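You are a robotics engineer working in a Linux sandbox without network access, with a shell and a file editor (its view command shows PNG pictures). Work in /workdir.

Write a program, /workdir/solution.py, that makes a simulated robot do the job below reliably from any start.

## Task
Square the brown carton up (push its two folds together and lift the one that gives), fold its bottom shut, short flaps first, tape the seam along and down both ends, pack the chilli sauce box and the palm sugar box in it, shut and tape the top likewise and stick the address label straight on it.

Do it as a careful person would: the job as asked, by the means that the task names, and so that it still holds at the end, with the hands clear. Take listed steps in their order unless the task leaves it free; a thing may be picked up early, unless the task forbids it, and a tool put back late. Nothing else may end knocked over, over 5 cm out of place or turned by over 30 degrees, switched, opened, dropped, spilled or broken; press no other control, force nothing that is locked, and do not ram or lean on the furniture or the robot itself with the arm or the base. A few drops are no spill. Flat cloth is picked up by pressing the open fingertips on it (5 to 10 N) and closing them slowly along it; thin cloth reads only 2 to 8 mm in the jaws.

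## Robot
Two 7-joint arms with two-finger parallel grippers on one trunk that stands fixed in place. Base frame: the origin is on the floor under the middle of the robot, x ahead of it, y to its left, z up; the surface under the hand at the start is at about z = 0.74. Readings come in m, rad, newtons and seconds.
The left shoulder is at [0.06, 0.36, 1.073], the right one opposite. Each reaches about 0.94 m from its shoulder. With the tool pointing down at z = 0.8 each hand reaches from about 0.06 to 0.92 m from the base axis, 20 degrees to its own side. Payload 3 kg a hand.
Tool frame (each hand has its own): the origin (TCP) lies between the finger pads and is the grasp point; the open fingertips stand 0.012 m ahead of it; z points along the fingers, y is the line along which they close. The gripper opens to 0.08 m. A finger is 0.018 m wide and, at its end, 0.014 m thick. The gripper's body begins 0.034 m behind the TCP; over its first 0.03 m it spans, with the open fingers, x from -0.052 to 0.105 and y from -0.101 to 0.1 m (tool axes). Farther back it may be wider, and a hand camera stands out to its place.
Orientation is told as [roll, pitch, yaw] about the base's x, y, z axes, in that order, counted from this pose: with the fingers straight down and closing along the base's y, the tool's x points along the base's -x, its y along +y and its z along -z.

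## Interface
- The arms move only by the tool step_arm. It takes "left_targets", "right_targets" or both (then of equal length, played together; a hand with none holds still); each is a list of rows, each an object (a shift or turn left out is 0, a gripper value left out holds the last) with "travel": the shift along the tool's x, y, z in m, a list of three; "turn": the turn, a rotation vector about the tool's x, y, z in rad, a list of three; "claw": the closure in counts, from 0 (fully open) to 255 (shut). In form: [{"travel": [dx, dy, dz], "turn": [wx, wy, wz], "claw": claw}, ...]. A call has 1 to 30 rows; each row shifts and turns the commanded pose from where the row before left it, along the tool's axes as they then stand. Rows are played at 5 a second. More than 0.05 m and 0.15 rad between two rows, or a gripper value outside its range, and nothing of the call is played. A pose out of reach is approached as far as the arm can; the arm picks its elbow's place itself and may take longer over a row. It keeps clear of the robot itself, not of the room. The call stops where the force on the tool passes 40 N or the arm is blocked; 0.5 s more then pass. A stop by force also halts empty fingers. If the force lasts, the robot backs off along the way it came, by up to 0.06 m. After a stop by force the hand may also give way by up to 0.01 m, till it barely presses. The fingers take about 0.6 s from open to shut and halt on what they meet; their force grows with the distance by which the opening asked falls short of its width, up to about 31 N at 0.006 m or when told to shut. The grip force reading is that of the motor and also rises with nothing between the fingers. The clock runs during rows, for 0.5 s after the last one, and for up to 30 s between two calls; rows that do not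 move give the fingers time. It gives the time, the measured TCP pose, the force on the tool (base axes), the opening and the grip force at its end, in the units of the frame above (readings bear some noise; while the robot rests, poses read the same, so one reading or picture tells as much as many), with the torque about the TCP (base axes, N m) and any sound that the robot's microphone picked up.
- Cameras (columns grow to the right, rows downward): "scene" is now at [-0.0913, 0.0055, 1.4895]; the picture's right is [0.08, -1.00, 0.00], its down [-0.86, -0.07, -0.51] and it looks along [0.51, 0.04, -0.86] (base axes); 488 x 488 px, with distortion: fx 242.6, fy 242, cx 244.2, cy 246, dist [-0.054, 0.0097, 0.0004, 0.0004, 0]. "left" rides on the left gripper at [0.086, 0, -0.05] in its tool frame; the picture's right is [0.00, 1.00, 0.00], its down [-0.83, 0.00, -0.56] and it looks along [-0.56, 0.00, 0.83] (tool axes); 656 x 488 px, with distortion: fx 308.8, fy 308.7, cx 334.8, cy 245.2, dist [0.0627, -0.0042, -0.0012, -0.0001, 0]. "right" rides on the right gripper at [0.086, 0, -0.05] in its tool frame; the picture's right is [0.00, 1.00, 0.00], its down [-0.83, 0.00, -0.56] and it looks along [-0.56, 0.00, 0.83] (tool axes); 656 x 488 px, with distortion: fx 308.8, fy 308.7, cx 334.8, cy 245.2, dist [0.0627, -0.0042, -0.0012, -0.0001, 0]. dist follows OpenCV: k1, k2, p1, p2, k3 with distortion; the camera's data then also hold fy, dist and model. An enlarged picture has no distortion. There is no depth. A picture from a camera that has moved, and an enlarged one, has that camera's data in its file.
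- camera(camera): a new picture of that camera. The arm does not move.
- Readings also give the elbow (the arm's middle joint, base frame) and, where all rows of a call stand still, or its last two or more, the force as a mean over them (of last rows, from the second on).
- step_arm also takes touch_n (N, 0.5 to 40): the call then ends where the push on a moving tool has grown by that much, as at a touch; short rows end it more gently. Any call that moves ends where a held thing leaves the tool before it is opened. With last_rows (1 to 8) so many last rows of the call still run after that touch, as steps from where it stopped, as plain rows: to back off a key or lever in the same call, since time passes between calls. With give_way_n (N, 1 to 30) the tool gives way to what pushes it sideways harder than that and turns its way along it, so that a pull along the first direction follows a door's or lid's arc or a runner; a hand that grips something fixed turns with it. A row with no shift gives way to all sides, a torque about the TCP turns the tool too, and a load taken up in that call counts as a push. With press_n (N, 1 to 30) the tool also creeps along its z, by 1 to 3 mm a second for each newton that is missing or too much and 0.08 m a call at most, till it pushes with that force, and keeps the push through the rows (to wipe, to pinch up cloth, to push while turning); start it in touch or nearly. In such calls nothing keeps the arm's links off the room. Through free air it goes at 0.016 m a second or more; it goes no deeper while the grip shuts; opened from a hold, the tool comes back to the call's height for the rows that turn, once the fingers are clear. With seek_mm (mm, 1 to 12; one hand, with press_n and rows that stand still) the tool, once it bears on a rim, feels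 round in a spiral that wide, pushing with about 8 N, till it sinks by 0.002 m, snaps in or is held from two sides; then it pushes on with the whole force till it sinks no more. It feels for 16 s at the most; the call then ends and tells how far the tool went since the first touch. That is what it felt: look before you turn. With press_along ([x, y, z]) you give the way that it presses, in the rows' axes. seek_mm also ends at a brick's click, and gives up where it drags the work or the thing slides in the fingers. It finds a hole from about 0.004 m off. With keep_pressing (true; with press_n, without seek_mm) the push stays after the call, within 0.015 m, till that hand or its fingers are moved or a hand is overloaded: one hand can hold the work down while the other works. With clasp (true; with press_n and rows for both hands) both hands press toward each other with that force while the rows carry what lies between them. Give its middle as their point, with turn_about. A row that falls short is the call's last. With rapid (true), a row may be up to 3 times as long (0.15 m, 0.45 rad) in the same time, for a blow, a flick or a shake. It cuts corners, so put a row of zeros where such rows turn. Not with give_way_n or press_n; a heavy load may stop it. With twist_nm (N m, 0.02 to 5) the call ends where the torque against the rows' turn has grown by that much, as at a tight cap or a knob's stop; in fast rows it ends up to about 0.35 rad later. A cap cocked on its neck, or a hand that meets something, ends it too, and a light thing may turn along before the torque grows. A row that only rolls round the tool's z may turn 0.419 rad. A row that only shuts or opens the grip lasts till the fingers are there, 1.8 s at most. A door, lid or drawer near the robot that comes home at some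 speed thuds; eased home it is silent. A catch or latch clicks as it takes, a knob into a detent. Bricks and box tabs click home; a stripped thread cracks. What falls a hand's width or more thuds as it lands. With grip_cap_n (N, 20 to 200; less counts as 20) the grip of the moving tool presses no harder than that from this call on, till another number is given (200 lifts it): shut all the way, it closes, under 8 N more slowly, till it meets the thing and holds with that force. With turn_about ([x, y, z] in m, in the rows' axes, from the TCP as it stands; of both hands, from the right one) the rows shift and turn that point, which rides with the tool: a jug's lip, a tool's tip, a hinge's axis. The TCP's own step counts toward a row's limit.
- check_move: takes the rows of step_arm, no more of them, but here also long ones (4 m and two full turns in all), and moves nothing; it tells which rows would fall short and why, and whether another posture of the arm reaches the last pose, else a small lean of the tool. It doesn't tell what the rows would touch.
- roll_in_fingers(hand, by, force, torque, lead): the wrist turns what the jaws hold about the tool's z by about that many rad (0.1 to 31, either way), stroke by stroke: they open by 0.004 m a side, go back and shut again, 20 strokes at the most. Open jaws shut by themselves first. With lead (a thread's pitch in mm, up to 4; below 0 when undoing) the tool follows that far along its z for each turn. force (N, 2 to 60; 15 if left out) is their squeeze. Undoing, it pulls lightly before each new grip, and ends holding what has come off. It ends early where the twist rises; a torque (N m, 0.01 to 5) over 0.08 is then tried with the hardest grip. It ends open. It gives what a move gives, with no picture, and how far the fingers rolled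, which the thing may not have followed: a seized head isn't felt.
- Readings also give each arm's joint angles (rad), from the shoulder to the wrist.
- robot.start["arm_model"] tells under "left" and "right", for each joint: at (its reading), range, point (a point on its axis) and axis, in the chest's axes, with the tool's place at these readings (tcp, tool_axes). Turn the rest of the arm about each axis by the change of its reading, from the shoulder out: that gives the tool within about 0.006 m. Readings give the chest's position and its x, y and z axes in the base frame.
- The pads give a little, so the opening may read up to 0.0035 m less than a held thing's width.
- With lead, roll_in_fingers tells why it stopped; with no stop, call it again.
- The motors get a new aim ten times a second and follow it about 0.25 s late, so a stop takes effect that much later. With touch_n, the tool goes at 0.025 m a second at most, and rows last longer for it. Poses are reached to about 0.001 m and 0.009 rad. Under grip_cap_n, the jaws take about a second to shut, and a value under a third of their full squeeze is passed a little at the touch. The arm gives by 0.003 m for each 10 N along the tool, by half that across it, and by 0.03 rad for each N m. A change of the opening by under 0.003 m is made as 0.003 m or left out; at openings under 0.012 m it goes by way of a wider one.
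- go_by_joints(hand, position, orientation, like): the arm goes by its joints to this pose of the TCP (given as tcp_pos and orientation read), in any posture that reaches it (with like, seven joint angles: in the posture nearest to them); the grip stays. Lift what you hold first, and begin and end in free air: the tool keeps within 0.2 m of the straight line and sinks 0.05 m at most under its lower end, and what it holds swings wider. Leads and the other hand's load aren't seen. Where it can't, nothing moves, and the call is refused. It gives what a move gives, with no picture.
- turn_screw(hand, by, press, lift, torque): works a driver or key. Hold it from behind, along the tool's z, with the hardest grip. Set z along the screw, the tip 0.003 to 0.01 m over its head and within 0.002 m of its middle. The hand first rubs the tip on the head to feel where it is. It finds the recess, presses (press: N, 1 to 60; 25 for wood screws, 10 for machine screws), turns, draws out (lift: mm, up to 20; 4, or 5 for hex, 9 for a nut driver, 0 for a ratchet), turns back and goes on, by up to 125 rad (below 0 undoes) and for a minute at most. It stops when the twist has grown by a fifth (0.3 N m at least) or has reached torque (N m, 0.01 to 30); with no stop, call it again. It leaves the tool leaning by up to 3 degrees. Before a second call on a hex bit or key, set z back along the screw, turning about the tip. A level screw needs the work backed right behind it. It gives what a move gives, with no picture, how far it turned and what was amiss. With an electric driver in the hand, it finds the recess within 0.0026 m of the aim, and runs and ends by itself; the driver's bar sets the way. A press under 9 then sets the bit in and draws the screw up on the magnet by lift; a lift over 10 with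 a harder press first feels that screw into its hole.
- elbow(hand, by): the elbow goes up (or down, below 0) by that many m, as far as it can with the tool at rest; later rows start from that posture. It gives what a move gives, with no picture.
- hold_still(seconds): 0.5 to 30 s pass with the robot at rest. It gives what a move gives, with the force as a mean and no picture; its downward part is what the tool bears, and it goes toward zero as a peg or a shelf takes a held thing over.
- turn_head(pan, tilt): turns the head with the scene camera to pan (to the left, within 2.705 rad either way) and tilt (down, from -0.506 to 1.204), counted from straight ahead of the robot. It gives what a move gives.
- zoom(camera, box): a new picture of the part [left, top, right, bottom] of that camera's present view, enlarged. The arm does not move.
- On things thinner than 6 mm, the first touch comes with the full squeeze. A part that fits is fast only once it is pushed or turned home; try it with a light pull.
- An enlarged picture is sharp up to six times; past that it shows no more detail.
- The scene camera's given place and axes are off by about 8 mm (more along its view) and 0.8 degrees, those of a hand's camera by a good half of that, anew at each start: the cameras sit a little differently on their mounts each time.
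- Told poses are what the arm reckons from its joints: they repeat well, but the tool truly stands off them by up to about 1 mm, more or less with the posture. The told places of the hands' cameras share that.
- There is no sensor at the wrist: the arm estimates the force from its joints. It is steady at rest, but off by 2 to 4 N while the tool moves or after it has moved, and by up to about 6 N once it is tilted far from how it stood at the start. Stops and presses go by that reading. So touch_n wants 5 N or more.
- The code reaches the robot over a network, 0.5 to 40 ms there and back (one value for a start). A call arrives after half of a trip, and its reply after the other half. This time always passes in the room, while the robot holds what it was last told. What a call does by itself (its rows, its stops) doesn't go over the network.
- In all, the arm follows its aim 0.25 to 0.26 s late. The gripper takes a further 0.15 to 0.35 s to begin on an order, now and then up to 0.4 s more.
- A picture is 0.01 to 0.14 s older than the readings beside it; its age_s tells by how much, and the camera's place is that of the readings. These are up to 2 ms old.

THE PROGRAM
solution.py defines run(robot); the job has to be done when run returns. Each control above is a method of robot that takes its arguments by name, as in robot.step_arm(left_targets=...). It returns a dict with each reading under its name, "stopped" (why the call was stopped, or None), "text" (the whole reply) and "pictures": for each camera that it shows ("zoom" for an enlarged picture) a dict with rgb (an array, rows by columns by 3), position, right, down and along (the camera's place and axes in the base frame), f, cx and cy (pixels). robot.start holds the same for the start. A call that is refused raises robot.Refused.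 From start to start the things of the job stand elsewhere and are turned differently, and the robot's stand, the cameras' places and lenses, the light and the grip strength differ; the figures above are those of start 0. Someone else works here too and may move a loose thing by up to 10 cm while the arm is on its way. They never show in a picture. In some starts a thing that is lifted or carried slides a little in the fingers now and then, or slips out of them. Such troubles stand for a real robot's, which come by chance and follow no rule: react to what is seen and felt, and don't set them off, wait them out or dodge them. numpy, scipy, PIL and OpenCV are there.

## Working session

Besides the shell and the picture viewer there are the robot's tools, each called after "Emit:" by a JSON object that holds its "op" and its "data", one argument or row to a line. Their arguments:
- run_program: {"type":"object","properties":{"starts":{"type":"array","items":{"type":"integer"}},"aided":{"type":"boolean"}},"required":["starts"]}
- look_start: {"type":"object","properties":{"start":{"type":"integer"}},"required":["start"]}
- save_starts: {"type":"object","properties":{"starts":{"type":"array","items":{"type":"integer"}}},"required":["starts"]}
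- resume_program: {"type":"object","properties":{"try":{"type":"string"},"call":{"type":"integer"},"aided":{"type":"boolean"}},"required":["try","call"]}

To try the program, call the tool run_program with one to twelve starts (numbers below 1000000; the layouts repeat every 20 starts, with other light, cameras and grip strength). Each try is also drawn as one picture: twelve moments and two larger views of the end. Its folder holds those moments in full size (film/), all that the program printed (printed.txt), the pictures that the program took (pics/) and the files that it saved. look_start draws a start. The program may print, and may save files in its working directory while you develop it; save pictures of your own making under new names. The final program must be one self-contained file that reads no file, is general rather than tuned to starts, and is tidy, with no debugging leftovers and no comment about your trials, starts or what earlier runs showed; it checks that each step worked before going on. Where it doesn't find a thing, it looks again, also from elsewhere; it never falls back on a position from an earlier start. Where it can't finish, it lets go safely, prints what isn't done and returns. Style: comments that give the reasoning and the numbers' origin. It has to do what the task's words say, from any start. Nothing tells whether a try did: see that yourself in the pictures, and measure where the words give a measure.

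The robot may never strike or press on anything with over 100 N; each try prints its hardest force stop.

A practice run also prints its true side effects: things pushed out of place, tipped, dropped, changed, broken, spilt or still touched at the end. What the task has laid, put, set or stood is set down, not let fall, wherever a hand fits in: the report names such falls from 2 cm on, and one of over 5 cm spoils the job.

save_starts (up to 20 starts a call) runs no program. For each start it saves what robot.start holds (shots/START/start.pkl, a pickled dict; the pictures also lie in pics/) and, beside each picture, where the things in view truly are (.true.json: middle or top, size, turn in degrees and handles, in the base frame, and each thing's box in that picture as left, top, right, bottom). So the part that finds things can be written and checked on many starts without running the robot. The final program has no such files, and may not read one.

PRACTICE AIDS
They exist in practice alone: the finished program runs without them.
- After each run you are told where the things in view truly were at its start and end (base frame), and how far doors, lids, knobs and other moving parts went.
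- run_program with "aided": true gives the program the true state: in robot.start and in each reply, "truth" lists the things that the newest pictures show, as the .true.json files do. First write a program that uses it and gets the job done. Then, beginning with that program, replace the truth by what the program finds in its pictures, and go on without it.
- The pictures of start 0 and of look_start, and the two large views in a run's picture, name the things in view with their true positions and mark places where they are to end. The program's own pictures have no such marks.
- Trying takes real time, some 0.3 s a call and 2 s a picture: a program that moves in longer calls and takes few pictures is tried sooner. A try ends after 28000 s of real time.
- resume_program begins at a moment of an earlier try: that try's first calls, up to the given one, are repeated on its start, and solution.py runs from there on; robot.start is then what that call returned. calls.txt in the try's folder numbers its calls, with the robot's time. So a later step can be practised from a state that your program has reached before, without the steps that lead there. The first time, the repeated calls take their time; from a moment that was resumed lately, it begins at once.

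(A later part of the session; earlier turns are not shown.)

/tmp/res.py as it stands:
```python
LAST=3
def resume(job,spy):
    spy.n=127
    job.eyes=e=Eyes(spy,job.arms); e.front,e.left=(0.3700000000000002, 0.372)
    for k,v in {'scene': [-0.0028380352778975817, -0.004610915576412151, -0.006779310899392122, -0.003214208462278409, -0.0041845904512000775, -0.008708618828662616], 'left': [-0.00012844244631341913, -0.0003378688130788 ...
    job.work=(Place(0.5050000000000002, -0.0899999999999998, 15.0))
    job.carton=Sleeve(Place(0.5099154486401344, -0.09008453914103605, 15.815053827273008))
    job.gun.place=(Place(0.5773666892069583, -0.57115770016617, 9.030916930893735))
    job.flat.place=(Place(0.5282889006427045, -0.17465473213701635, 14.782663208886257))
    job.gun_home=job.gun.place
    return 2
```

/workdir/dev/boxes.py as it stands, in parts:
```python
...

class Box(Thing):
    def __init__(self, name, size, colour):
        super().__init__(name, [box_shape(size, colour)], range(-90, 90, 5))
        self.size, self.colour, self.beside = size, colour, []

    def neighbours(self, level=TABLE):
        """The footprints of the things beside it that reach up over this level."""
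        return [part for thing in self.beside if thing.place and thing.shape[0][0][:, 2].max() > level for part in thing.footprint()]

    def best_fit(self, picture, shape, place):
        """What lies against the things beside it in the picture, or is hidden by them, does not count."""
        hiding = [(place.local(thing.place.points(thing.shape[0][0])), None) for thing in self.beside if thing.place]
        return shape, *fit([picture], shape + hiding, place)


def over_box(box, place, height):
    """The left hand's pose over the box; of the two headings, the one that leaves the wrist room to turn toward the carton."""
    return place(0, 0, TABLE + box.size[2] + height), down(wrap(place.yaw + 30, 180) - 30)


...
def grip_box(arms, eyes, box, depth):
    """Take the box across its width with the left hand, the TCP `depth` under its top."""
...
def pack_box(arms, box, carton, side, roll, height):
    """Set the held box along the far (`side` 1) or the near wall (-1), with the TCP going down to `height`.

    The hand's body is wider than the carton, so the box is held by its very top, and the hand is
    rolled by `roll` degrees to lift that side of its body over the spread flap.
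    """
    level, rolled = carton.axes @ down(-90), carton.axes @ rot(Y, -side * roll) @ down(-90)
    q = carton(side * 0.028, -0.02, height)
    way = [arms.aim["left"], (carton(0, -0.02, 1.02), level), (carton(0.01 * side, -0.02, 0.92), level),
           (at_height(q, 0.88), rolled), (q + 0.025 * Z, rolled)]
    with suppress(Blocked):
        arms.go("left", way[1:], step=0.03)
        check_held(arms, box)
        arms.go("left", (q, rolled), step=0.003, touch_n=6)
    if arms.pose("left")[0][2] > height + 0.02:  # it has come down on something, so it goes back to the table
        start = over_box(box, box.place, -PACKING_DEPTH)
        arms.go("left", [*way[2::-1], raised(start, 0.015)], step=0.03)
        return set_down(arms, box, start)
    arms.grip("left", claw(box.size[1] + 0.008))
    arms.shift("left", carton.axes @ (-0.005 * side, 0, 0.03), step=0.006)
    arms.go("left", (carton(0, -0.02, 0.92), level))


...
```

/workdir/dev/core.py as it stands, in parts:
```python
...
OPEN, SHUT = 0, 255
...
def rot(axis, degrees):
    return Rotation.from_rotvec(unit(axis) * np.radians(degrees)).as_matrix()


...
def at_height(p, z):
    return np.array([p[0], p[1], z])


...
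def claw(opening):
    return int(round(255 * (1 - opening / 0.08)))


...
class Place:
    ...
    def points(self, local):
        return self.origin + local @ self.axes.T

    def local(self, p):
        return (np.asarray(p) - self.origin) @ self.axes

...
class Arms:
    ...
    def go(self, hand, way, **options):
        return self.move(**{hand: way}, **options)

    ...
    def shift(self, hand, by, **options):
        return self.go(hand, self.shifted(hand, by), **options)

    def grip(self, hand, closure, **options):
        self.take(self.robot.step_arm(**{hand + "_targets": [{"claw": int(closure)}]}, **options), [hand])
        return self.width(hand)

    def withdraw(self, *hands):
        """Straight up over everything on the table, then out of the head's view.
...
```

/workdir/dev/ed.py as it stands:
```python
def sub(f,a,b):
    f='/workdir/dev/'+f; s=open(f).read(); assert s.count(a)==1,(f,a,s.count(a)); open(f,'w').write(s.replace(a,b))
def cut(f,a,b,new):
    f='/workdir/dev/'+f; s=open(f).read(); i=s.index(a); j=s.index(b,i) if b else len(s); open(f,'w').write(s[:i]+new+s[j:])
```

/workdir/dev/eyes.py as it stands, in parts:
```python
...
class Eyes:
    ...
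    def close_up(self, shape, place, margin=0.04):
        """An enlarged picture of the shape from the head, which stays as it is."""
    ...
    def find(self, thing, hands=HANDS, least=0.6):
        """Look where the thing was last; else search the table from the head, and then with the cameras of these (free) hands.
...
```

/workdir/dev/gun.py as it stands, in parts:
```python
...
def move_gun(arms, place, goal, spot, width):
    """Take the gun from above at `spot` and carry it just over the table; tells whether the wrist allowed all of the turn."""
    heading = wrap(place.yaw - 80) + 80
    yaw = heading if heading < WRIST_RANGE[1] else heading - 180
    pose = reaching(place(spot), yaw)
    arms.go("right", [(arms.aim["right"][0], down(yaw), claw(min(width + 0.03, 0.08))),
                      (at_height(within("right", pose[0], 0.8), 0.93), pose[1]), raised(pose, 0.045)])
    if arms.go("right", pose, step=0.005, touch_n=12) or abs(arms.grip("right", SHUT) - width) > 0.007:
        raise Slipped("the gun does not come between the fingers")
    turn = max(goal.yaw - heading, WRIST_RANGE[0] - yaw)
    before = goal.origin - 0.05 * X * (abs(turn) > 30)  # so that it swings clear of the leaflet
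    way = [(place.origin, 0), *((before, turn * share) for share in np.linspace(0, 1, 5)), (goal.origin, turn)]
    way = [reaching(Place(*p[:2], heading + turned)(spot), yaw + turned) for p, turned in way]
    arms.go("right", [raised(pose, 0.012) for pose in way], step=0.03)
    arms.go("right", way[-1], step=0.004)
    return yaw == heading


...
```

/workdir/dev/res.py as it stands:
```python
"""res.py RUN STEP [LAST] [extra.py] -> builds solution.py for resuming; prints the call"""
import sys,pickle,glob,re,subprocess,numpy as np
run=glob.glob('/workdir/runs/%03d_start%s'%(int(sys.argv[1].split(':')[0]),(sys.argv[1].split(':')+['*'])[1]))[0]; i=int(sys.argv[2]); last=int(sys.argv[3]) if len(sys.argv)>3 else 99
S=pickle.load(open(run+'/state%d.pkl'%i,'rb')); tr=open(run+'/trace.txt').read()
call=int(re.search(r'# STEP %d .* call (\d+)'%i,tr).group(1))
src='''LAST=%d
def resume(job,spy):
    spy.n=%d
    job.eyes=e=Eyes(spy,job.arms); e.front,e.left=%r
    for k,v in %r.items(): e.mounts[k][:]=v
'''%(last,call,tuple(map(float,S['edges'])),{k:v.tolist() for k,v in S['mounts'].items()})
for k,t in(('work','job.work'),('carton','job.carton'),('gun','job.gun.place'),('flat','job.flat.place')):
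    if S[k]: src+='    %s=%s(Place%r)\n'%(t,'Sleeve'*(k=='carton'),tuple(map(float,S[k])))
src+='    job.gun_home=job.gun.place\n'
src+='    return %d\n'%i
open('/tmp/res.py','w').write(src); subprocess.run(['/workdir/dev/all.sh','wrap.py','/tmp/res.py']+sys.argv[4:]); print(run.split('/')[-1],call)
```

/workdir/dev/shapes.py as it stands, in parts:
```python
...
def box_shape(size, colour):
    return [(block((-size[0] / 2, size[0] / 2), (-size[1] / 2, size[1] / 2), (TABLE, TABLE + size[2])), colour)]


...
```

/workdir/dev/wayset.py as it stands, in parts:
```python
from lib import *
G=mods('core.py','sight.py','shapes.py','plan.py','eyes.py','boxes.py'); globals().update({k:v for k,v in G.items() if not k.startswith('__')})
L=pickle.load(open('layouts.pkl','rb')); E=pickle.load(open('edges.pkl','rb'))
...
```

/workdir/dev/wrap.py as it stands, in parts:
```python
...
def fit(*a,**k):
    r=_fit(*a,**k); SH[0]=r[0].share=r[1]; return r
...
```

```bash
cd /workdir/dev && grep -c drag_box ../runs/104*/trace.txt | grep -v ":0"; ./tr.sh 104_start400 | sed -n 36,66p | sed -E 's/ q\[.*\] ?//' | cut -c1-120; python3 - <<'E'
from ed import *
cut('boxes.py','class Box(Thing):','    def neighbours','''class Box(Thing):
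    """A box that stands as it was put or, after a fall, lies on its side."""

    def __init__(self, name, size, colour):
        super().__init__(name, [box_shape(size, colour), box_shape((size[0], size[2], size[1]), colour)], range(-90, 90, 5))
        self.colour, self.beside = colour, []

    @property
    def size(self):
        return np.ptp(self.shape[0][0], axis=0)

''')
cut('boxes.py','    def best_fit','def over_box','''    def best_fit(self, picture, shape, place):
        """What lies against the things beside it in the picture, or is hidden by them, does not count."""
        hiding = [(place.local(thing.place.points(thing.shape[0][0])), None) for thing in self.beside if thing.place]
        standing, lying = [(shape, *fit([picture], shape + hiding, place)) for shape in self.shapes]
        return lying if lying[2] > standing[2] + 0.15 else standing


''')
sub('core.py','return int(round(255 * (1 - opening / 0.08)))','return int(round(255 * max(1 - opening / 0.08, 0)))')
sub('gun.py','claw(min(width + 0.03, 0.08))','claw(width + 0.03)')
sub('boxes.py','(carton(0, -0.02, 1.02), level), (carton(0.01 * side, -0.02, 0.92), level),\n           (at_height(q, 0.88), rolled)','*[(carton(side * 0.042, -0.02, z), level) for z in (1.02, 0.93)], (at_height(q, 0.88), rolled)')
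E
cat > /tmp/xside.py <<'E'
def extra(job,spy):
    a,e,b=job.arms,job.eyes,job.chilli
    job.feeder.place=e.find(job.label); e.find(job.sugar); e.find(b); grip_box(a,e,b,0.012)
    p,R=a.aim['left']; S=rot(b.place.axes@X,60*np.sign(b.place.axes[0,0]))@R
    a.go('left',[(p+.09*Z,R),(p+.09*Z,S),(p+.03*Z,S)],step=.02); a.grip('left',OPEN); a.shift('left',-.06*S[:,2]); a.withdraw(); e.close_up(b.shape,b.place,0.1)
E
python3 res.py 104:505 5 7 /tmp/xside.py
```

```text
30 zoom find guesses:685 scene
# find palm (0.4731, 0.3370, 5.2 deg) err -1.1 0.1 0.2 0.89
31 zoom find guesses:679 scene
# find carton (0.4615, -0.1163, 21.9 deg) err -0.5 -0.3 -0.1 0.99
# work (0.4660, -0.0800, 15.0 deg)
32 28 step grip_box approach:723 l[0.463 0.19 0.89] F[-0 -1 0] w0.0800
33 camera grip_box approach:723 left
# approach chilli (0.4629, 0.1909, 8.4 deg) err 0.9 -0.3 0.4 1.00
34 29 step park_box grip_box:1306 l[0.462 0.191 0.835] F[-2 1 1] w0.0800
35 31 step park_box grip_box:1308 l[0.462 0.191 0.798] F[-1 1 2] w0.0800
36 33 step park_box grip_box:1309 l[0.462 0.191 0.798] F[-1 0 2] w0.0550
37 camera grip_box held_by_middle:1287 left
38 37 step make_room park_box:1333 l[0.641 0.373 0.814] F[-0 -1 -4] w0.0550
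39 39 step park_box set_down:1325 l[0.641 0.373 0.798] F[0 -0 0] w0.0550
40 40 step park_box set_down:1326 l[0.641 0.373 0.799] F[0 -0 1] w0.0710
41 42 step make_room withdraw:240 l[0.641 0.372 1.05] F[-1 -0 -0] w0.0710
42 44 go_b make_room withdraw:241 l[0.42 0.331 1.08] F[0 0 1] w0.0710
43 zoom find guesses:679 scene
# find gun (0.5902, -0.5093, 15.1 deg) err 1.1 -0.6 -0.9 0.84
44 zoom find guesses:679 scene
# find label (0.6478, 0.1987, -25.8 deg) err 1.8 0.5 0.2 1.00
45 zoom find guesses:679 scene
# find chilli (0.6431, 0.3715, -29.3 deg) err 2.1 0.6 0.7 0.98
46 zoom find guesses:679 scene
# find palm (0.4735, 0.3378, 4.7 deg) err -1.6 -0.7 -0.3 0.83
47 zoom find guesses:679 scene
# find carton (0.4615, -0.1162, 21.9 deg) err -0.5 -0.2 -0.1 0.99
# work (0.4660, -0.0800, 15.0 deg)
48 48 step make_room slide_flat:817 l[0.381 -0.036 0.92] F[0 0 -1] w0.0000
49 49 step make_room slide_flat:817 l[0.381 -0.036 0.776] F[1 -1 1] w0.0000
50 51 step make_room slide_flat:817 l[0.381 -0.037 0.765] F[0 1 10] w0.0000
1758 /workdir/solution.py
104_start505 298
```

```bash
cd /workdir/dev; ls; wc -l core.py sight.py shapes.py plan.py eyes.py carton.py flaps.py gun.py boxes.py label.py job.py wrap.py; cat /tmp/xside.py; cat all.sh
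```

```text
all.sh
base.py
boxes.py
boxset.py
carton.py
clr.py
core.py
dbg.py
dry.py
e1.py
e2.py
e3.py
ed.py
edges.pkl
eyes.py
findset.py
flaps.py
gripset.py
gun.py
gunset.py
ikset.py
job.py
kin.py
label.py
layouts.pkl
lib.py
locset.py
margins.py
mk.sh
mont.py
old
parkset.py
plan.py
res.py
rollset.py
rooms.py
shapes.py
sight.py
sq.py
sq17.py
sweep.py
sweep2.py
tapeset.py
tr.sh
truth.py
vis.py
wallset.py
wayset.py
works.pkl
wrap.py
xdrop.py
  243 core.py
  231 sight.py
   42 shapes.py
   86 plan.py
  140 eyes.py
  219 carton.py
  112 flaps.py
  174 gun.py
  121 boxes.py
   50 label.py
  214 job.py
   82 wrap.py
 1714 total
def extra(job,spy):
    a,e,b=job.arms,job.eyes,job.chilli
    job.feeder.place=e.find(job.label); e.find(job.sugar); e.find(b); grip_box(a,e,b,0.012)
    p,R=a.aim['left']; S=rot(b.place.axes@X,60*np.sign(b.place.axes[0,0]))@R
    a.go('left',[(p+.09*Z,R),(p+.09*Z,S),(p+.03*Z,S)],step=.02); a.grip('left',OPEN); a.shift('left',-.06*S[:,2]); a.withdraw(); e.close_up(b.shape,b.place,0.1)
#!/bin/bash
cd /workdir/dev; ./mk.sh core.py sight.py shapes.py plan.py eyes.py carton.py flaps.py gun.py boxes.py label.py job.py "$@"
```

Emit:
{"op": "resume_program", "data": {
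  "try": "104_start505",
  "call": 298,
  "aided": true
}}

```text
start 505: the program ran to its end; ended at 543 s after 23 calls; force stops 1, the hardest at 40 N; side effects: sauce box was dropped, not set down; chilli sauce box was let fall 8 cm into its place; picture: runs/107_start505/film.png
truly, at the start (base frame, m): brown carton middle [0.582, -0.121, 0.742], turned -85.0 degrees; chilli sauce box middle [0.558, 0.119, 0.775], turned 170.0 degrees; brown carton inside top [0.538, -0.124, 0.828], turned -85.0 degrees; palm sugar box middle [0.578, 0.225, 0.765], turned 10.0 degrees; address label middle [0.725, 0.155, 0.815], turned -90.0 degrees; brown carton back bottom flap middle [0.502, -0.298, 0.752], turned to 0.0 degrees (shut 90.0, open 0.0); brown carton back wall middle [0.596, -0.29, 0.752], turned to 178.0 degrees (shut 90.0, open 0.0); brown carton front bottom flap middle [0.489, -0.128, 0.742], turned to 0.0 degrees (shut 90.0, open 0.0); brown carton left bottom flap middle [0.49, -0.093, 0.749], turned to 0.0 degrees (shut 90.0, open 0.0); label feeder middle [0.751, 0.155, 0.777], turned -90.0 degrees; brown carton left wall middle [0.58, -0.086, 0.749], turned to 2.0 degrees (shut 90.0, open 0.0); brown carton back top flap middle [0.689, -0.283, 0.752], turned to 0.0 degrees (shut 90.0, open 0.0); brown carton front top flap middle [0.676, -0.113, 0.742], turned to 0.0 degrees (shut 90.0, open 0.0); brown carton left top flap middle [0.669, -0.079, 0.749], turned to 0.0 degrees (shut 90.0, open 0.0)
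truly, at the end (base frame, m): brown carton middle [0.47, -0.104, 0.792], turned 105.0 degrees; chilli sauce box middle [0.747, 0.317, 0.775], turned 150.0 degrees; brown carton inside top [0.554, -0.081, 0.748], turned 105.0 degrees; palm sugar box middle [0.606, 0.293, 0.765], turned -30.0 degrees; address label middle [0.724, 0.155, 0.815], turned -89.0 degrees; brown carton right top flap middle [0.522, 0.038, 0.882], turned to 0.0 degrees (shut 90.0, open 0.0); red tape gun middle [0.628, -0.521, 0.769], turned 9.0 degrees; brown carton left top flap middle [0.585, -0.197, 0.882], turned to 0.0 degrees (shut 90.0, open 0.0); brown carton right wall middle [0.522, 0.038, 0.792], turned to 88.7 degrees (shut 90.0, open 0.0)
truly, parts that move: brown carton back bottom flap turns from 90 (shut) to 0 (open) degrees: 0 at the start, -87.3 to 90.3 on the way, 90 at the end; brown carton back wall turns from 90 (shut) to 0 (open) degrees: 178 at the start, 45 to 178 on the way, 91.3 at the end; brown carton front bottom flap turns from 90 (shut) to 0 (open) degrees: 0 at the start, -2.8 to 90.3 on the way, 90 at the end; brown carton left bottom flap turns from 90 (shut) to 0 (open) degrees: 0 at the start, 0 to 90 on the way, 89.7 at the end; brown carton left wall turns from 90 (shut) to 0 (open) degrees: 2 at the start, 2 to 135 on the way, 88.7 at the end; brown carton back top flap turns from 90 (shut) to 0 (open) degrees: 0 at the start, -86.3 to 3.8 on the way, -42.5 at the end; brown carton front top flap turns from 90 (shut) to 0 (open) degrees: 0 at the start, -88.9 to 1.4 on the way, -43.7 at the end; brown carton left top flap turns from 90 (shut) to 0 (open) degrees: 0 at the start, 0 to 0 on the way, 0 at the end
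SPY 315  :0 stopped in row 16 (left hand): the force on the tool passed its limit at 40 N (the readings are from after the stop); the commanded pose is now the measured one ['stops so far: 1, the hardest at 40 N']
TROUBLE call 315 stopped in row 16 (left hand): the force on the tool passed its limit at 40 N (the readings are from after the stop); the commanded pose is now the measured one [('extra', 1756), ('go', 220), ('move', 177), ('take', 200)]
```

```bash
cd /workdir; cat runs/107_start505/printed.txt | cut -c1-250 | tail -30; cat dev/boxes.py; cat dev/job.py
```

```text
SPY 315  :0 stopped in row 16 (left hand): the force on the tool passed its limit at 40 N (the readings are from after the stop); the commanded pose is now the measured one ['stops so far: 1, the hardest at 40 N']
TROUBLE call 315 stopped in row 16 (left hand): the force on the tool passed its limit at 40 N (the readings are from after the stop); the commanded pose is now the measured one [('extra', 1756), ('go', 220), ('move', 177), ('take', 200)]
# ---------------------------------------------------------------- boxes
PACKING_DEPTH = 0.004


class Box(Thing):
    """A box that stands as it was put or, after a fall, lies on its side."""

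    def __init__(self, name, size, colour):
        super().__init__(name, [box_shape(size, colour), box_shape((size[0], size[2], size[1]), colour)], range(-90, 90, 5))
        self.colour, self.beside = colour, []

    @property
    def size(self):
        return np.ptp(self.shape[0][0], axis=0)

    def neighbours(self, level=TABLE):
        """The footprints of the things beside it that reach up over this level."""
        return [part for thing in self.beside if thing.place and thing.shape[0][0][:, 2].max() > level for part in thing.footprint()]

    def best_fit(self, picture, shape, place):
        """What lies against the things beside it in the picture, or is hidden by them, does not count."""
        hiding = [(place.local(thing.place.points(thing.shape[0][0])), None) for thing in self.beside if thing.place]
        standing, lying = [(shape, *fit([picture], shape + hiding, place)) for shape in self.shapes]
        return lying if lying[2] > standing[2] + 0.15 else standing


def over_box(box, place, height):
    """The left hand's pose over the box; of the two headings, the one that leaves the wrist room to turn toward the carton."""
    return place(0, 0, TABLE + box.size[2] + height), down(wrap(place.yaw + 30, 180) - 30)


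def drag_box(arms, box, spot):
    """Press two spread fingertips on the box's top and draw it to `spot`."""
    arms.go("left", (*over_box(box, box.place, TIP + 0.008), claw(0.025)), step=0.02)
    with suppress(Blocked):
        # 4 mm too deep make 12 N.
        arms.go("left", [over_box(box, place, TIP - 0.004) for place in (box.place, spot)], step=0.004)
    arms.shift("left", 0.03 * Z)


def held_by_middle(arms, eyes, box, depth):
    """Whether the hand's picture has the box's top both near its end under the camera and well beyond the fingers."""
    picture, (p, R) = eyes.look("left"), arms.pose("left")
    colour = picture.shows(box.colour)
    patches = [p + grid(x + np.arange(0, 0.015, 0.002), np.arange(-0.016, 0.017, 0.002), -depth) @ R.T
               for x in (box.size[0] / 2 - 0.022, -0.05)]
    return all(picture.read(colour, picture.project(points)).mean() > 0.25 for points in patches)


def grip_box(arms, eyes, box, depth):
    """Take the box across its width with the left hand, the TCP `depth` under its top."""
    def look(place):
        arms.go("left", [raised(over_box(box, place, 0), 0.18, OPEN), over_box(box, place, 0.08)])
        return eyes.look("left")

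    level = TABLE + box.size[2] - depth - TIP
    for _ in range(5):
        place = eyes.approach("left", box, look)
        if gap(placed(place, FINGER_ROOM), box.neighbours(level)) < -0.005:
            drag_box(arms, box, choose_free_spot(box, level, eyes.front, eyes.left))
        else:
            arms.go("left", over_box(box, place, 0.025))
            with suppress(Blocked):
                if (not arms.go("left", over_box(box, place, -depth), step=0.005, touch_n=12)
                        and abs(arms.grip("left", SHUT) - box.size[1]) < 0.004 and held_by_middle(arms, eyes, box, depth)):
                    return
            arms.grip("left", OPEN)
        arms.withdraw("left")
        eyes.find(box, ["left"])
    raise Trouble(f"the {box.name} does not come between the fingers")


def check_held(arms, box):
    if arms.width("left") < box.size[1] / 2:
        raise Slipped(f"the {box.name} slipped")


def set_down(arms, box, pose):
    """Lower the held box from 15 mm over this pose till it stands, and let it go."""
    check_held(arms, box)
    arms.go("left", raised(pose, -0.002), step=0.002, touch_n=6)
    arms.grip("left", claw(box.size[1] + 0.016))


def park_box(arms, eyes, box, spot):
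    depth = min(0.012, box.size[2] - 0.046)  # which keeps the hand's body 5 mm over the feeder's top
    grip_box(arms, eyes, box, depth)
    goal = over_box(box, spot, -depth)
    arms.go("left", [arms.shifted("left", 0.09 * Z), raised(goal, 0.09), raised(goal, 0.015)], step=0.03)  # just over the feeder's top
    set_down(arms, box, goal)


def pack_box(arms, box, carton, side, roll, height):
    """Set the held box along the far (`side` 1) or the near wall (-1), with the TCP going down to `height`.

    The hand's body is wider than the carton, so the box is held by its very top, and the hand is
    rolled by `roll` degrees to lift that side of its body over the spread flap.
    """
    level, rolled = carton.axes @ down(-90), carton.axes @ rot(Y, -side * roll) @ down(-90)
    q = carton(side * 0.028, -0.02, height)
    way = [arms.aim["left"], *[(carton(side * 0.042, -0.02, z), level) for z in (1.02, 0.93)], (at_height(q, 0.88), rolled), (q + 0.025 * Z, rolled)]
    with suppress(Blocked):
        arms.go("left", way[1:], step=0.03)
        check_held(arms, box)
        arms.go("left", (q, rolled), step=0.003, touch_n=6)
    if arms.pose("left")[0][2] > height + 0.02:  # it has come down on something, so it goes back to the table
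        start = over_box(box, box.place, -PACKING_DEPTH)
        arms.go("left", [*way[2::-1], raised(start, 0.015)], step=0.03)
        return set_down(arms, box, start)
    arms.grip("left", claw(box.size[1] + 0.008))
    arms.shift("left", carton.axes @ (-0.005 * side, 0, 0.03), step=0.006)
    arms.go("left", (carton(0, -0.02, 0.92), level))


def packed(arms, eyes, box, carton):
    """Whether the box's colour fills a good part of the size of its top inside the carton, seen from the left hand."""
    p, R = arms.aim["left"]
    arms.go("left", [(at_height(p, 1.02), R), (carton(0, -0.02, 1.02), carton.axes @ down(-90), OPEN)])
    picture = eyes.look("left")
    inside = carton.points(grid(np.arange(-0.08, 0.08, CELL), np.arange(-0.115, 0.115, CELL), TABLE + 0.006 + box.size[2]))
    return picture.read(picture.shows(box.colour), picture.project(inside)).sum() * CELL ** 2 > 0.3 * box.size[0] * box.size[1]
# ---------------------------------------------------------------- the job
class Job:
    def __init__(self, robot):
        self.robot, self.arms = robot, Arms(robot)
        self.flat = Thing("flat carton", [FLAT], range(-90, 90, 4), [FLAT_ROUGH])
        self.gun = Thing("tape gun", GUN_SHAPES, range(-180, 180, 6), GUN_ROUGHS)
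        self.label = Thing("address label", [LABEL], range(-60, 61, 5))
        self.feeder = Thing("label feeder", [FEEDER], ())
        self.chilli, self.sugar = Box("chilli sauce box", CHILLI, "red"), Box("palm sugar box", SUGAR, "yellow")
        self.chilli.beside, self.sugar.beside = [self.sugar, self.feeder, self.label], [self.chilli, self.feeder, self.label]
        self.eyes = self.work = self.carton = self.gun_home = None

    def steps(self):
        return [("make room for the carton", self.prepare),
                ("square the carton up", self.square_up),
                ("fold its bottom shut", lambda: self.shut(RIM_BOTTOM_UP)),
                ("tape its bottom", lambda: self.tape(RIM_BOTTOM_UP)),
                ("turn it upright", self.turn_upright),
                ("pack the chilli sauce box", lambda: self.pack(self.chilli, 1, 18, 0.8205)),
                ("pack the palm sugar box", lambda: self.pack(self.sugar, -1, 9, 0.808)),
                ("fold its top shut", lambda: self.shut(RIM_UPRIGHT)),
                ("tape its top", lambda: self.tape(RIM_UPRIGHT)),
                ("stick the label on", self.stick_label)]

    def see_carton(self, shape, state, near=None):
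        self.arms.withdraw()
        self.carton = self.eyes.locate(shape, Sleeve(near) if near else self.carton, state)

    def see_held_carton(self, rim):
        self.carton = self.eyes.locate(shut_shape(rim), self.carton, "shut", in_view=0.6)

    def prepare(self):
        self.arms.withdraw()
        self.eyes = Eyes(self.robot, self.arms)
        self.eyes.calibrate(self.flat)
        self.make_room()

    def make_room(self):
        """Park the boxes and slide the carton to the work place, one at a time, looking afresh after each."""
        eyes = self.eyes
        for _ in range(8):
            self.gun_home, self.feeder.place = eyes.find(self.gun), eyes.find(self.label)
            for thing in (self.chilli, self.sugar, self.flat):
                eyes.find(thing)
            fixed = self.feeder.footprint() + self.gun.footprint()
            best = choose_work_place(eyes.front, fixed)
            if not (self.work and self.work.near(best, 0.025, 6)):
                self.work = best
            goal = self.work.moved(0, -0.085)  # the flat carton's middle, with its lower long wall on the work place
            way = choose_sliding_way(self.flat.place, goal, fixed)
            for box, room in ((self.sugar, WORK_ROOM), (self.chilli, WORK_ROOM + WRIST_ROOM)):
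                taken = placed(self.work, room) + [footprint(FLAT_ROUGH, place)[0] for place in way]
                if gap(box.footprint(), taken) < 0.005:
                    spot = choose_parking(box, taken, eyes.front, eyes.left)
                    if not box.place.near(spot, 0.02, 180):
                        with suppress(Slipped):
                            park_box(self.arms, eyes, box, spot)
                            box.place = spot
                        self.arms.withdraw("left")
                        break
            else:
                if self.flat.place.near(goal, 0.008, 2):
                    return
                with suppress(Blocked):
                    slide_flat(self.arms, way)
                self.arms.withdraw()
        raise Trouble("the work place does not come clear")

    def square_up(self):
        for _ in range(3):
            crease = self.flat.place.moved(0, -0.035)  # between the two lower walls
            if take_folds(self.arms, crease):
                break
            self.arms.withdraw()
            self.make_room()
        else:
            raise Trouble("the folds do not come between the hands")
        open_sleeve(self.arms, crease)
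        self.carton = Sleeve(self.flat.place.moved(0, 0.06), 17, lying=True)
        self.see_carton(LYING, "opened")
        stand_bottom_up(self.arms, self.carton, self.work)
        self.see_carton(open_shape(RIM_BOTTOM_UP), "standing on its flaps", self.work)
        spread(self.arms, self.carton, RIM_BOTTOM_UP, both=False)
        self.see_carton(open_shape(RIM_BOTTOM_UP, (0, 45)), "standing with its far flap spread")

    def shut(self, rim):
        arms, shape = self.arms, open_shape(rim, (45 * (rim == RIM_UPRIGHT), 45))
        for _ in range(3):
            with suppress(Blocked):
                fold_short_flaps(arms, self.carton, rim)
                fold_near_flap(arms, self.carton, rim)
                break
            self.see_carton(shape, "open")  # it has slid away from under the fingers
            swivel(arms, self.carton, self.work, HALF_LONG + BOARD, rim)
            self.see_carton(shape, "back at the work place", self.work)
        else:
            raise Trouble("the flaps do not stay down")
        fold_far_flap(arms, self.carton, rim)
        self.see_held_carton(rim)

    def tape(self, rim):
        """One strip up the right end and along the seam; then the carton is turned round for the other end."""
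        shape = shut_shape(rim)
        self.strip(rim, 0.112)
        self.see_carton(shape, "held shut by the tape")
        turn_round(self.arms, self.carton, self.work, rim + BOARD)
        self.see_carton(shape, "turned round", self.work)
        hold_seam(self.arms, self.carton, rim, 9)
        self.strip(rim, -0.06)
        self.see_carton(shape, "held shut by the tape")

    def strip(self, rim, until):
        """Lay a strip while the left hand holds the flaps; where it fails, another goes over it."""
        arms, eyes = self.arms, self.eyes
        for _ in range(8):
            with suppress(Slipped):
                self.fetch_gun()
                grip = see_grip(arms, eyes)
                if grip.slide < 0.02:  # else it is put down and taken afresh
                    lay_strip(arms, self.carton, rim, grip, until)
                    grip = see_grip(arms, eyes)
                put_gun(arms, self.gun_home, self.carton.yaw, grip)
            self.tidy_gun()
            self.see_held_carton(rim)
            if tape_lies(arms, eyes, self.carton, rim, 0.105):
                return
            hold_seam(arms, self.carton, rim, 7)
        raise Trouble("the tape does not lie along the seam")

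    def fetch_gun(self):
        left_at = self.gun.place
        grip_gun(self.arms, self.eyes, self.gun)
        if not self.gun.place.near(left_at, 0.02, 10):  # someone has put it elsewhere, and there it shall stay
            self.gun_home = self.gun.place
        self.arms.go("right", raising_way(self.gun.place, self.carton.yaw, Grip())[1:], step=0.03)

    def tidy_gun(self):
        for _ in range(8):
            self.arms.grip("right", OPEN)
            self.arms.withdraw("right")
            if self.eyes.find(self.gun, ["right"]).near(self.gun_home, 0.02, 10) and self.gun.shape is GUN:
                return
            with suppress(Slipped, Blocked):
                right_gun(self.arms, self.eyes, self.gun, self.gun_home)
        raise Trouble("the gun does not come back to its place")

    def turn_upright(self):
        stand_upright(self.arms, self.carton, self.work)
        self.see_carton(open_shape(RIM_UPRIGHT), "upright", self.work)
        spread(self.arms, self.carton, RIM_UPRIGHT, both=True)
        self.see_carton(open_shape(RIM_UPRIGHT, (45, 45)), "upright with its flaps spread")

    def pack(self, box, *how):
        arms, eyes, shape = self.arms, self.eyes, open_shape(RIM_UPRIGHT, (45, 45))
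        for _ in range(4):
            eyes.find(box)
            with suppress(Slipped):
                grip_box(arms, eyes, box, PACKING_DEPTH)
                arms.shift("left", (1.02 - arms.aim["left"][0][2]) * Z, step=0.03)
                self.carton = eyes.locate(shape, self.carton, "open for packing", in_view=0.6)
                pack_box(arms, box, self.carton, *how)
            done = packed(arms, eyes, box, self.carton)
            self.see_carton(shape, "open for packing")
            if done:
                box.place = None
                return
        raise Trouble(f"the {box.name} is not in the carton")

    def stick_label(self):
        arms, eyes, top = self.arms, self.eyes, RIM_UPRIGHT + BOARD
        room = placed(eyes.find(self.label), LABEL_ROOM)
        clear = next(place for y in np.arange(0, 1, 0.01) for place in [self.carton.changed(0, -y, 0)]
                     if gap(footprint(shut_shape(RIM_UPRIGHT), place), room) > 0.01)
        if not clear.near(self.carton, 0.005, 1):
            swivel(arms, self.carton, clear, HALF_LONG + BOARD, top)
            self.see_carton(shut_shape(RIM_UPRIGHT), "clear of the feeder", clear)
        for _ in range(3):
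            spot = self.carton.moved(0.045, 0).turned(-90)  # on the far flap, which carries all of it
            with suppress(Slipped):
                take_label(arms, eyes, self.label)
                lay_label(arms, spot, top)
                press_label(arms, spot, top)
            self.see_carton(shut_shape(RIM_UPRIGHT), "shut")
            slant = label_slant(eyes, self.carton.moved(0.045, 0).turned(-90), top)
            if slant is not None:
                if slant > 5:
                    raise Trouble(f"the label lies {slant:.0f} degrees askew")
                return
            if fit([eyes.close_up(LABEL, self.label.place)], LABEL, self.label.place)[1] < 0.6:
                raise Trouble("the label is neither on the carton nor on the feeder")
        raise Trouble("the label does not come off the feeder")

    def let_go(self):
        """Lower what a hand still holds till it stands; then open the hands and draw them away."""
        for hand in HANDS:
            with suppress(Trouble, self.robot.Refused):
                if self.arms.holds(hand):
                    p, R = self.arms.aim[hand]
                    self.arms.go(hand, (at_height(p, TABLE + 0.025), R), step=0.005, touch_n=6)
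                self.arms.grip(hand, OPEN)
                self.arms.withdraw(hand)


def run(robot):
    job = Job(robot)
    steps = job.steps()
    for done, (_, step) in enumerate(steps):
        try:
            step()
        except (Trouble, robot.Refused) as trouble:
            job.let_go()
            print(f"Stopped, since {trouble}.  Not done: {'; '.join(name for name, _ in steps[done:])}.")
            return
    print("The carton is packed, taped and labelled.")
```

View /workdir/runs/107_start505/film.png

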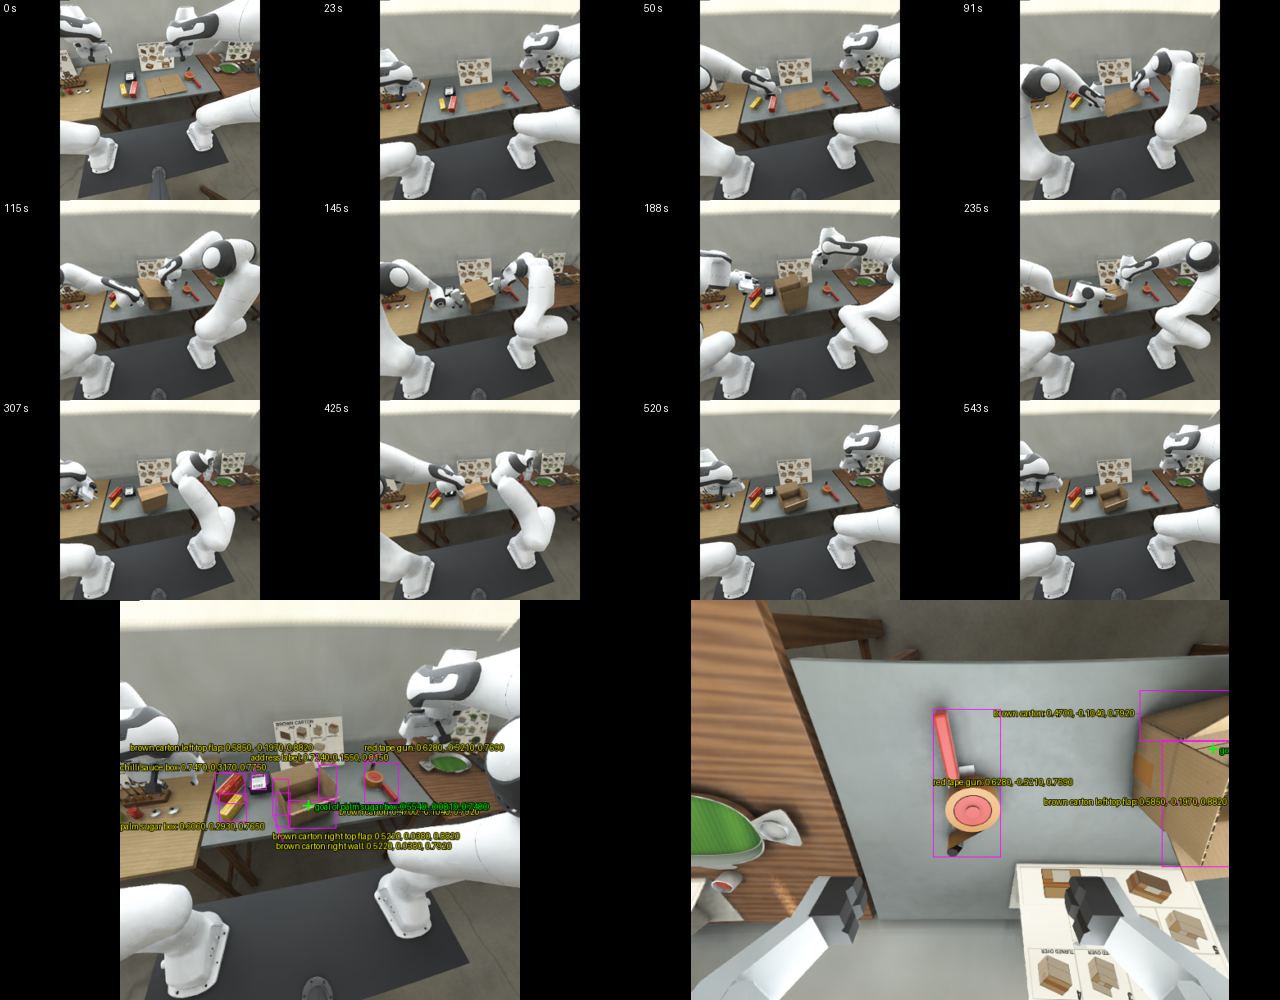

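```bash
cd /workdir/dev; cat > /tmp/xside.py <<'E'
def extra(job,spy):
    a,e,b=job.arms,job.eyes,job.chilli
    job.feeder.place=e.find(job.label); e.find(job.sugar); e.find(b); grip_box(a,e,b,0.008)
    p,R=a.aim['left']
    S=min((rot(b.place.axes@X,s*44)@R for s in (1,-1)),key=lambda S:S[1,2])
    a.go('left',[(p+.03*Z,R),(p+.03*Z,S)],step=.02); a.go('left',(p+.002*Z,S),step=.003,touch_n=6)
    a.grip('left',OPEN); a.shift('left',-.06*S[:,2]+.02*Z); a.withdraw(); e.close_up(b.shape,b.place,0.1)
E
python3 res.py 104:505 5 6 /tmp/xside.py; cat core.py
```

```text
1760 /workdir/solution.py
104_start505 298
from contextlib import suppress

import cv2
import numpy as np
from scipy import ndimage, optimize
from scipy.spatial.transform import Rotation

X, Y, Z = np.eye(3)
HANDS = ("left", "right")
TABLE = 0.74
TIP = 0.012  # the fingertips stand this far ahead of the TCP
OPEN, SHUT = 0, 255


class Trouble(Exception):
    """A step did not come out as it should."""


class Blocked(Trouble):
    """A hand did not get where it was to go."""


class Short(Blocked):
    """A pose is out of the arm's reach."""


class Slipped(Trouble):
    """The held thing left the fingers."""


# ---------------------------------------------------------------- geometry

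def sin(degrees):
    return np.sin(np.radians(degrees))


def cos(degrees):
    return np.cos(np.radians(degrees))


def unit(v):
    return np.asarray(v, float) / np.linalg.norm(v)


def rot(axis, degrees):
    return Rotation.from_rotvec(unit(axis) * np.radians(degrees)).as_matrix()


def wrap(degrees, period=360):
    return (degrees + period / 2) % period - period / 2


def at_height(p, z):
    return np.array([p[0], p[1], z])


def down(yaw=0):
    """Fingers straight down; at yaw 0 they close along y and the camera is on the robot's side."""
    return rot(Z, yaw) @ np.diag([-1.0, 1.0, -1.0])


def leaning(outward, lean):
    """Wrist leant `lean` degrees toward the level direction `outward`, camera on that side."""
    z = -cos(lean) * Z - sin(lean) * outward
    x = cos(lean) * outward - sin(lean) * Z
    return np.column_stack([x, np.cross(z, x), z])


def claw(opening):
    return int(round(255 * max(1 - opening / 0.08, 0)))


def raised(pose, by, *closure):
    return (pose[0] + by * Z, pose[1], *closure)


class Place:
    """A spot on the table with a heading: local x and y are shifted and turned, z stays the height."""
    SLACK = np.array([0.001, 0.001, 0.3])  # changes of about the same weight in a fit

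    def __init__(self, x, y, yaw=0.0):
        self.origin = np.array([x, y, 0.0])
        self.yaw = yaw
        self.axes = rot(Z, yaw)

    def __call__(self, *p):
        return self.origin + self.axes @ np.ravel(p)

    def points(self, local):
        return self.origin + local @ self.axes.T

    def local(self, p):
        return (np.asarray(p) - self.origin) @ self.axes

    def way(self, poses):
        return [(self(p), self.axes @ R, *rest) for p, R, *rest in poses]

    def toward(self, other, share):
        spot = self.origin + share * (other.origin - self.origin)
        return Place(*spot[:2], self.yaw + share * (other.yaw - self.yaw))

    def changed(self, x, y, yaw):
        return Place(self.origin[0] + x, self.origin[1] + y, self.yaw + yaw)

    def moved(self, x, y):
        return Place(*self(x, y, 0)[:2], self.yaw)

    def turned(self, degrees):
        return self.changed(0, 0, degrees)

    def near(self, other, distance, degrees):
        return np.linalg.norm(self.origin - other.origin) < distance and abs(wrap(self.yaw - other.yaw)) < degrees

    def __repr__(self):
        return f"({self.origin[0]:.4f}, {self.origin[1]:.4f}, {self.yaw:.1f} deg)"


# ---------------------------------------------------------------- motion
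SHOULDER = {"left": np.array([0.06, 0.36, 0]), "right": np.array([0.06, -0.36, 0])}
REST = {"left": (np.array([0.42, 0.33, 1.11]), down()), "right": (np.array([0.45, -0.52, 1.14]), down())}
ELBOW_UP = (0, -0.1, 0, 2.4, 0, 0.85, 0)


class Arms:
    """Turns poses in the base frame into the relative rows of step_arm."""

    def __init__(self, robot):
        self.robot = robot
        self.reading = robot.start
        self.aim = {hand: self.pose(hand) for hand in HANDS}

    def pose(self, hand):
        turn = Rotation.from_euler("xyz", self.reading[hand + "_orientation"]).as_matrix()
        return np.array(self.reading[hand + "_tcp_pos"]), turn @ down()

    def force(self, hand):
        return np.array(self.reading[hand + "_contact_force"])

    def width(self, hand):
        return self.reading[hand + "_width"]

    def holds(self, hand):
        return self.reading[hand + "_finger_force"] > 10 and self.width(hand) > 0.01

    def heard(self, sound):
        return any(sound in line for line in self.reading["text"].splitlines() if line.startswith("heard"))

    def move(self, left=None, right=None, step=0.045, turn=0.14, **options):
        """Go through the poses (position, axes[, claw]) in straight lines, both hands in step.

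        `step` (m) and `turn` (rad) are the longest row, at 5 rows a second.  Returns True where
        an asked-for touch ended the move; any other stop, or falling short, raises Trouble.
        """
        ways = {hand: way if isinstance(way, list) else [way]
                for hand, way in zip(HANDS, (left, right)) if way is not None}
        rows = {hand: [] for hand in ways}
        poses = {hand: [self.aim[hand]] for hand in ways}
        for goals in zip(*ways.values()):
            legs = []
            for hand, goal in zip(ways, goals):
                p, R = poses[hand][-1]
                legs.append((hand, p, R, goal[0] - p, Rotation.from_matrix(R.T @ goal[1]).as_rotvec(), goal[2:]))
            count = max(max(np.linalg.norm(leg[3]) / step, np.linalg.norm(leg[4]) / turn) for leg in legs)
            count = max(1, int(np.ceil(count - 1e-6)))
            for hand, p, R, shift, spin, closure in legs:
                for i in range(1, count + 1):
                    row = {"travel": (poses[hand][-1][1].T @ shift / count).tolist(), "turn": (spin / count).tolist()}
                    if closure and i == 1:
                        row["claw"] = int(closure[0])
                    rows[hand].append(row)
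                    poses[hand].append((p + shift * i / count, R @ Rotation.from_rotvec(spin * i / count).as_matrix()))
        total = len(next(iter(rows.values())))
        for first in range(0, total, 30):
            for hand in ways:
                self.aim[hand] = poses[hand][min(first + 30, total)]
            reading = self.robot.step_arm(**{hand + "_targets": rows[hand][first:first + 30] for hand in ways}, **options)
            if self.take(reading, ways, "touch_n" in options):
                return True
        return False

    def bend(self, step, **ways):
        """Go slowly from pose to pose, since creases resist a quick bend; one that stops the arms is tried again at half the speed."""
        for goals in zip(*ways.values()):
            try:
                self.move(**dict(zip(ways, goals)), step=step)
            except Blocked:
                self.move(**dict(zip(ways, goals)), step=step / 2)

    def take(self, reading, moved, touching=False):
        """Note a call's reply.  After a stop, or a pose out of reach, the rows go on from where the hand is."""
        self.reading, stopped = reading, reading["stopped"]
        short = {hand: line for hand in moved for line in reading["text"].splitlines()
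                 if line.startswith(hand + " hand out of reach") and self.off_aim(hand, 0.003)}
        for hand in HANDS:
            if hand in short or stopped:
                self.aim[hand] = self.pose(hand)
        if stopped and "left the tool" in stopped:
            raise Slipped(stopped)
        if stopped and not touching:
            raise Blocked(stopped)
        if short:
            raise Short(" ".join(short.values()))
        return bool(stopped)

    def swing(self, hand, pose, like):
        """Go by the joints, into the posture nearest to `like`, so that what follows starts well within their range."""
        turn = Rotation.from_matrix(pose[1] @ down().T).as_euler("xyz")
        try:
            reading = self.robot.go_by_joints(hand=hand, position=pose[0].tolist(), orientation=turn.tolist(), like=list(like))
        except self.robot.Refused as refusal:
            raise Trouble(str(refusal))
        self.take(reading, [hand])
        self.aim[hand] = self.pose(hand)

    def off_aim(self, hand, distance):
        (p, R), (aim_p, aim_R) = self.pose(hand), self.aim[hand]
        return np.linalg.norm(p - aim_p) > distance or Rotation.from_matrix(R.T @ aim_R).magnitude() > 10 * distance

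    def go(self, hand, way, **options):
        return self.move(**{hand: way}, **options)

    def shifted(self, hand, by, *closure):
        p, R = self.aim[hand]
        return (p + by, R, *closure)

    def shift(self, hand, by, **options):
        return self.go(hand, self.shifted(hand, by), **options)

    def grip(self, hand, closure, **options):
        self.take(self.robot.step_arm(**{hand + "_targets": [{"claw": int(closure)}]}, **options), [hand])
        return self.width(hand)

    def withdraw(self, *hands):
        """Straight up over everything on the table, then out of the head's view.

        Only the second half of the way goes by the joints, since the hand may then sink by 5 cm and swing wide.
        """
        for hand in hands or HANDS:
            (p, R), rest = self.aim[hand], REST[hand][0]
            if np.linalg.norm(p - rest) > 0.005:
                with suppress(Short):
                    self.go(hand, [(at_height(p, max(p[2], 1.05)), R), (at_height((p + rest) / 2, 1.12), R)])
                self.swing(hand, REST[hand], ELBOW_UP)
```

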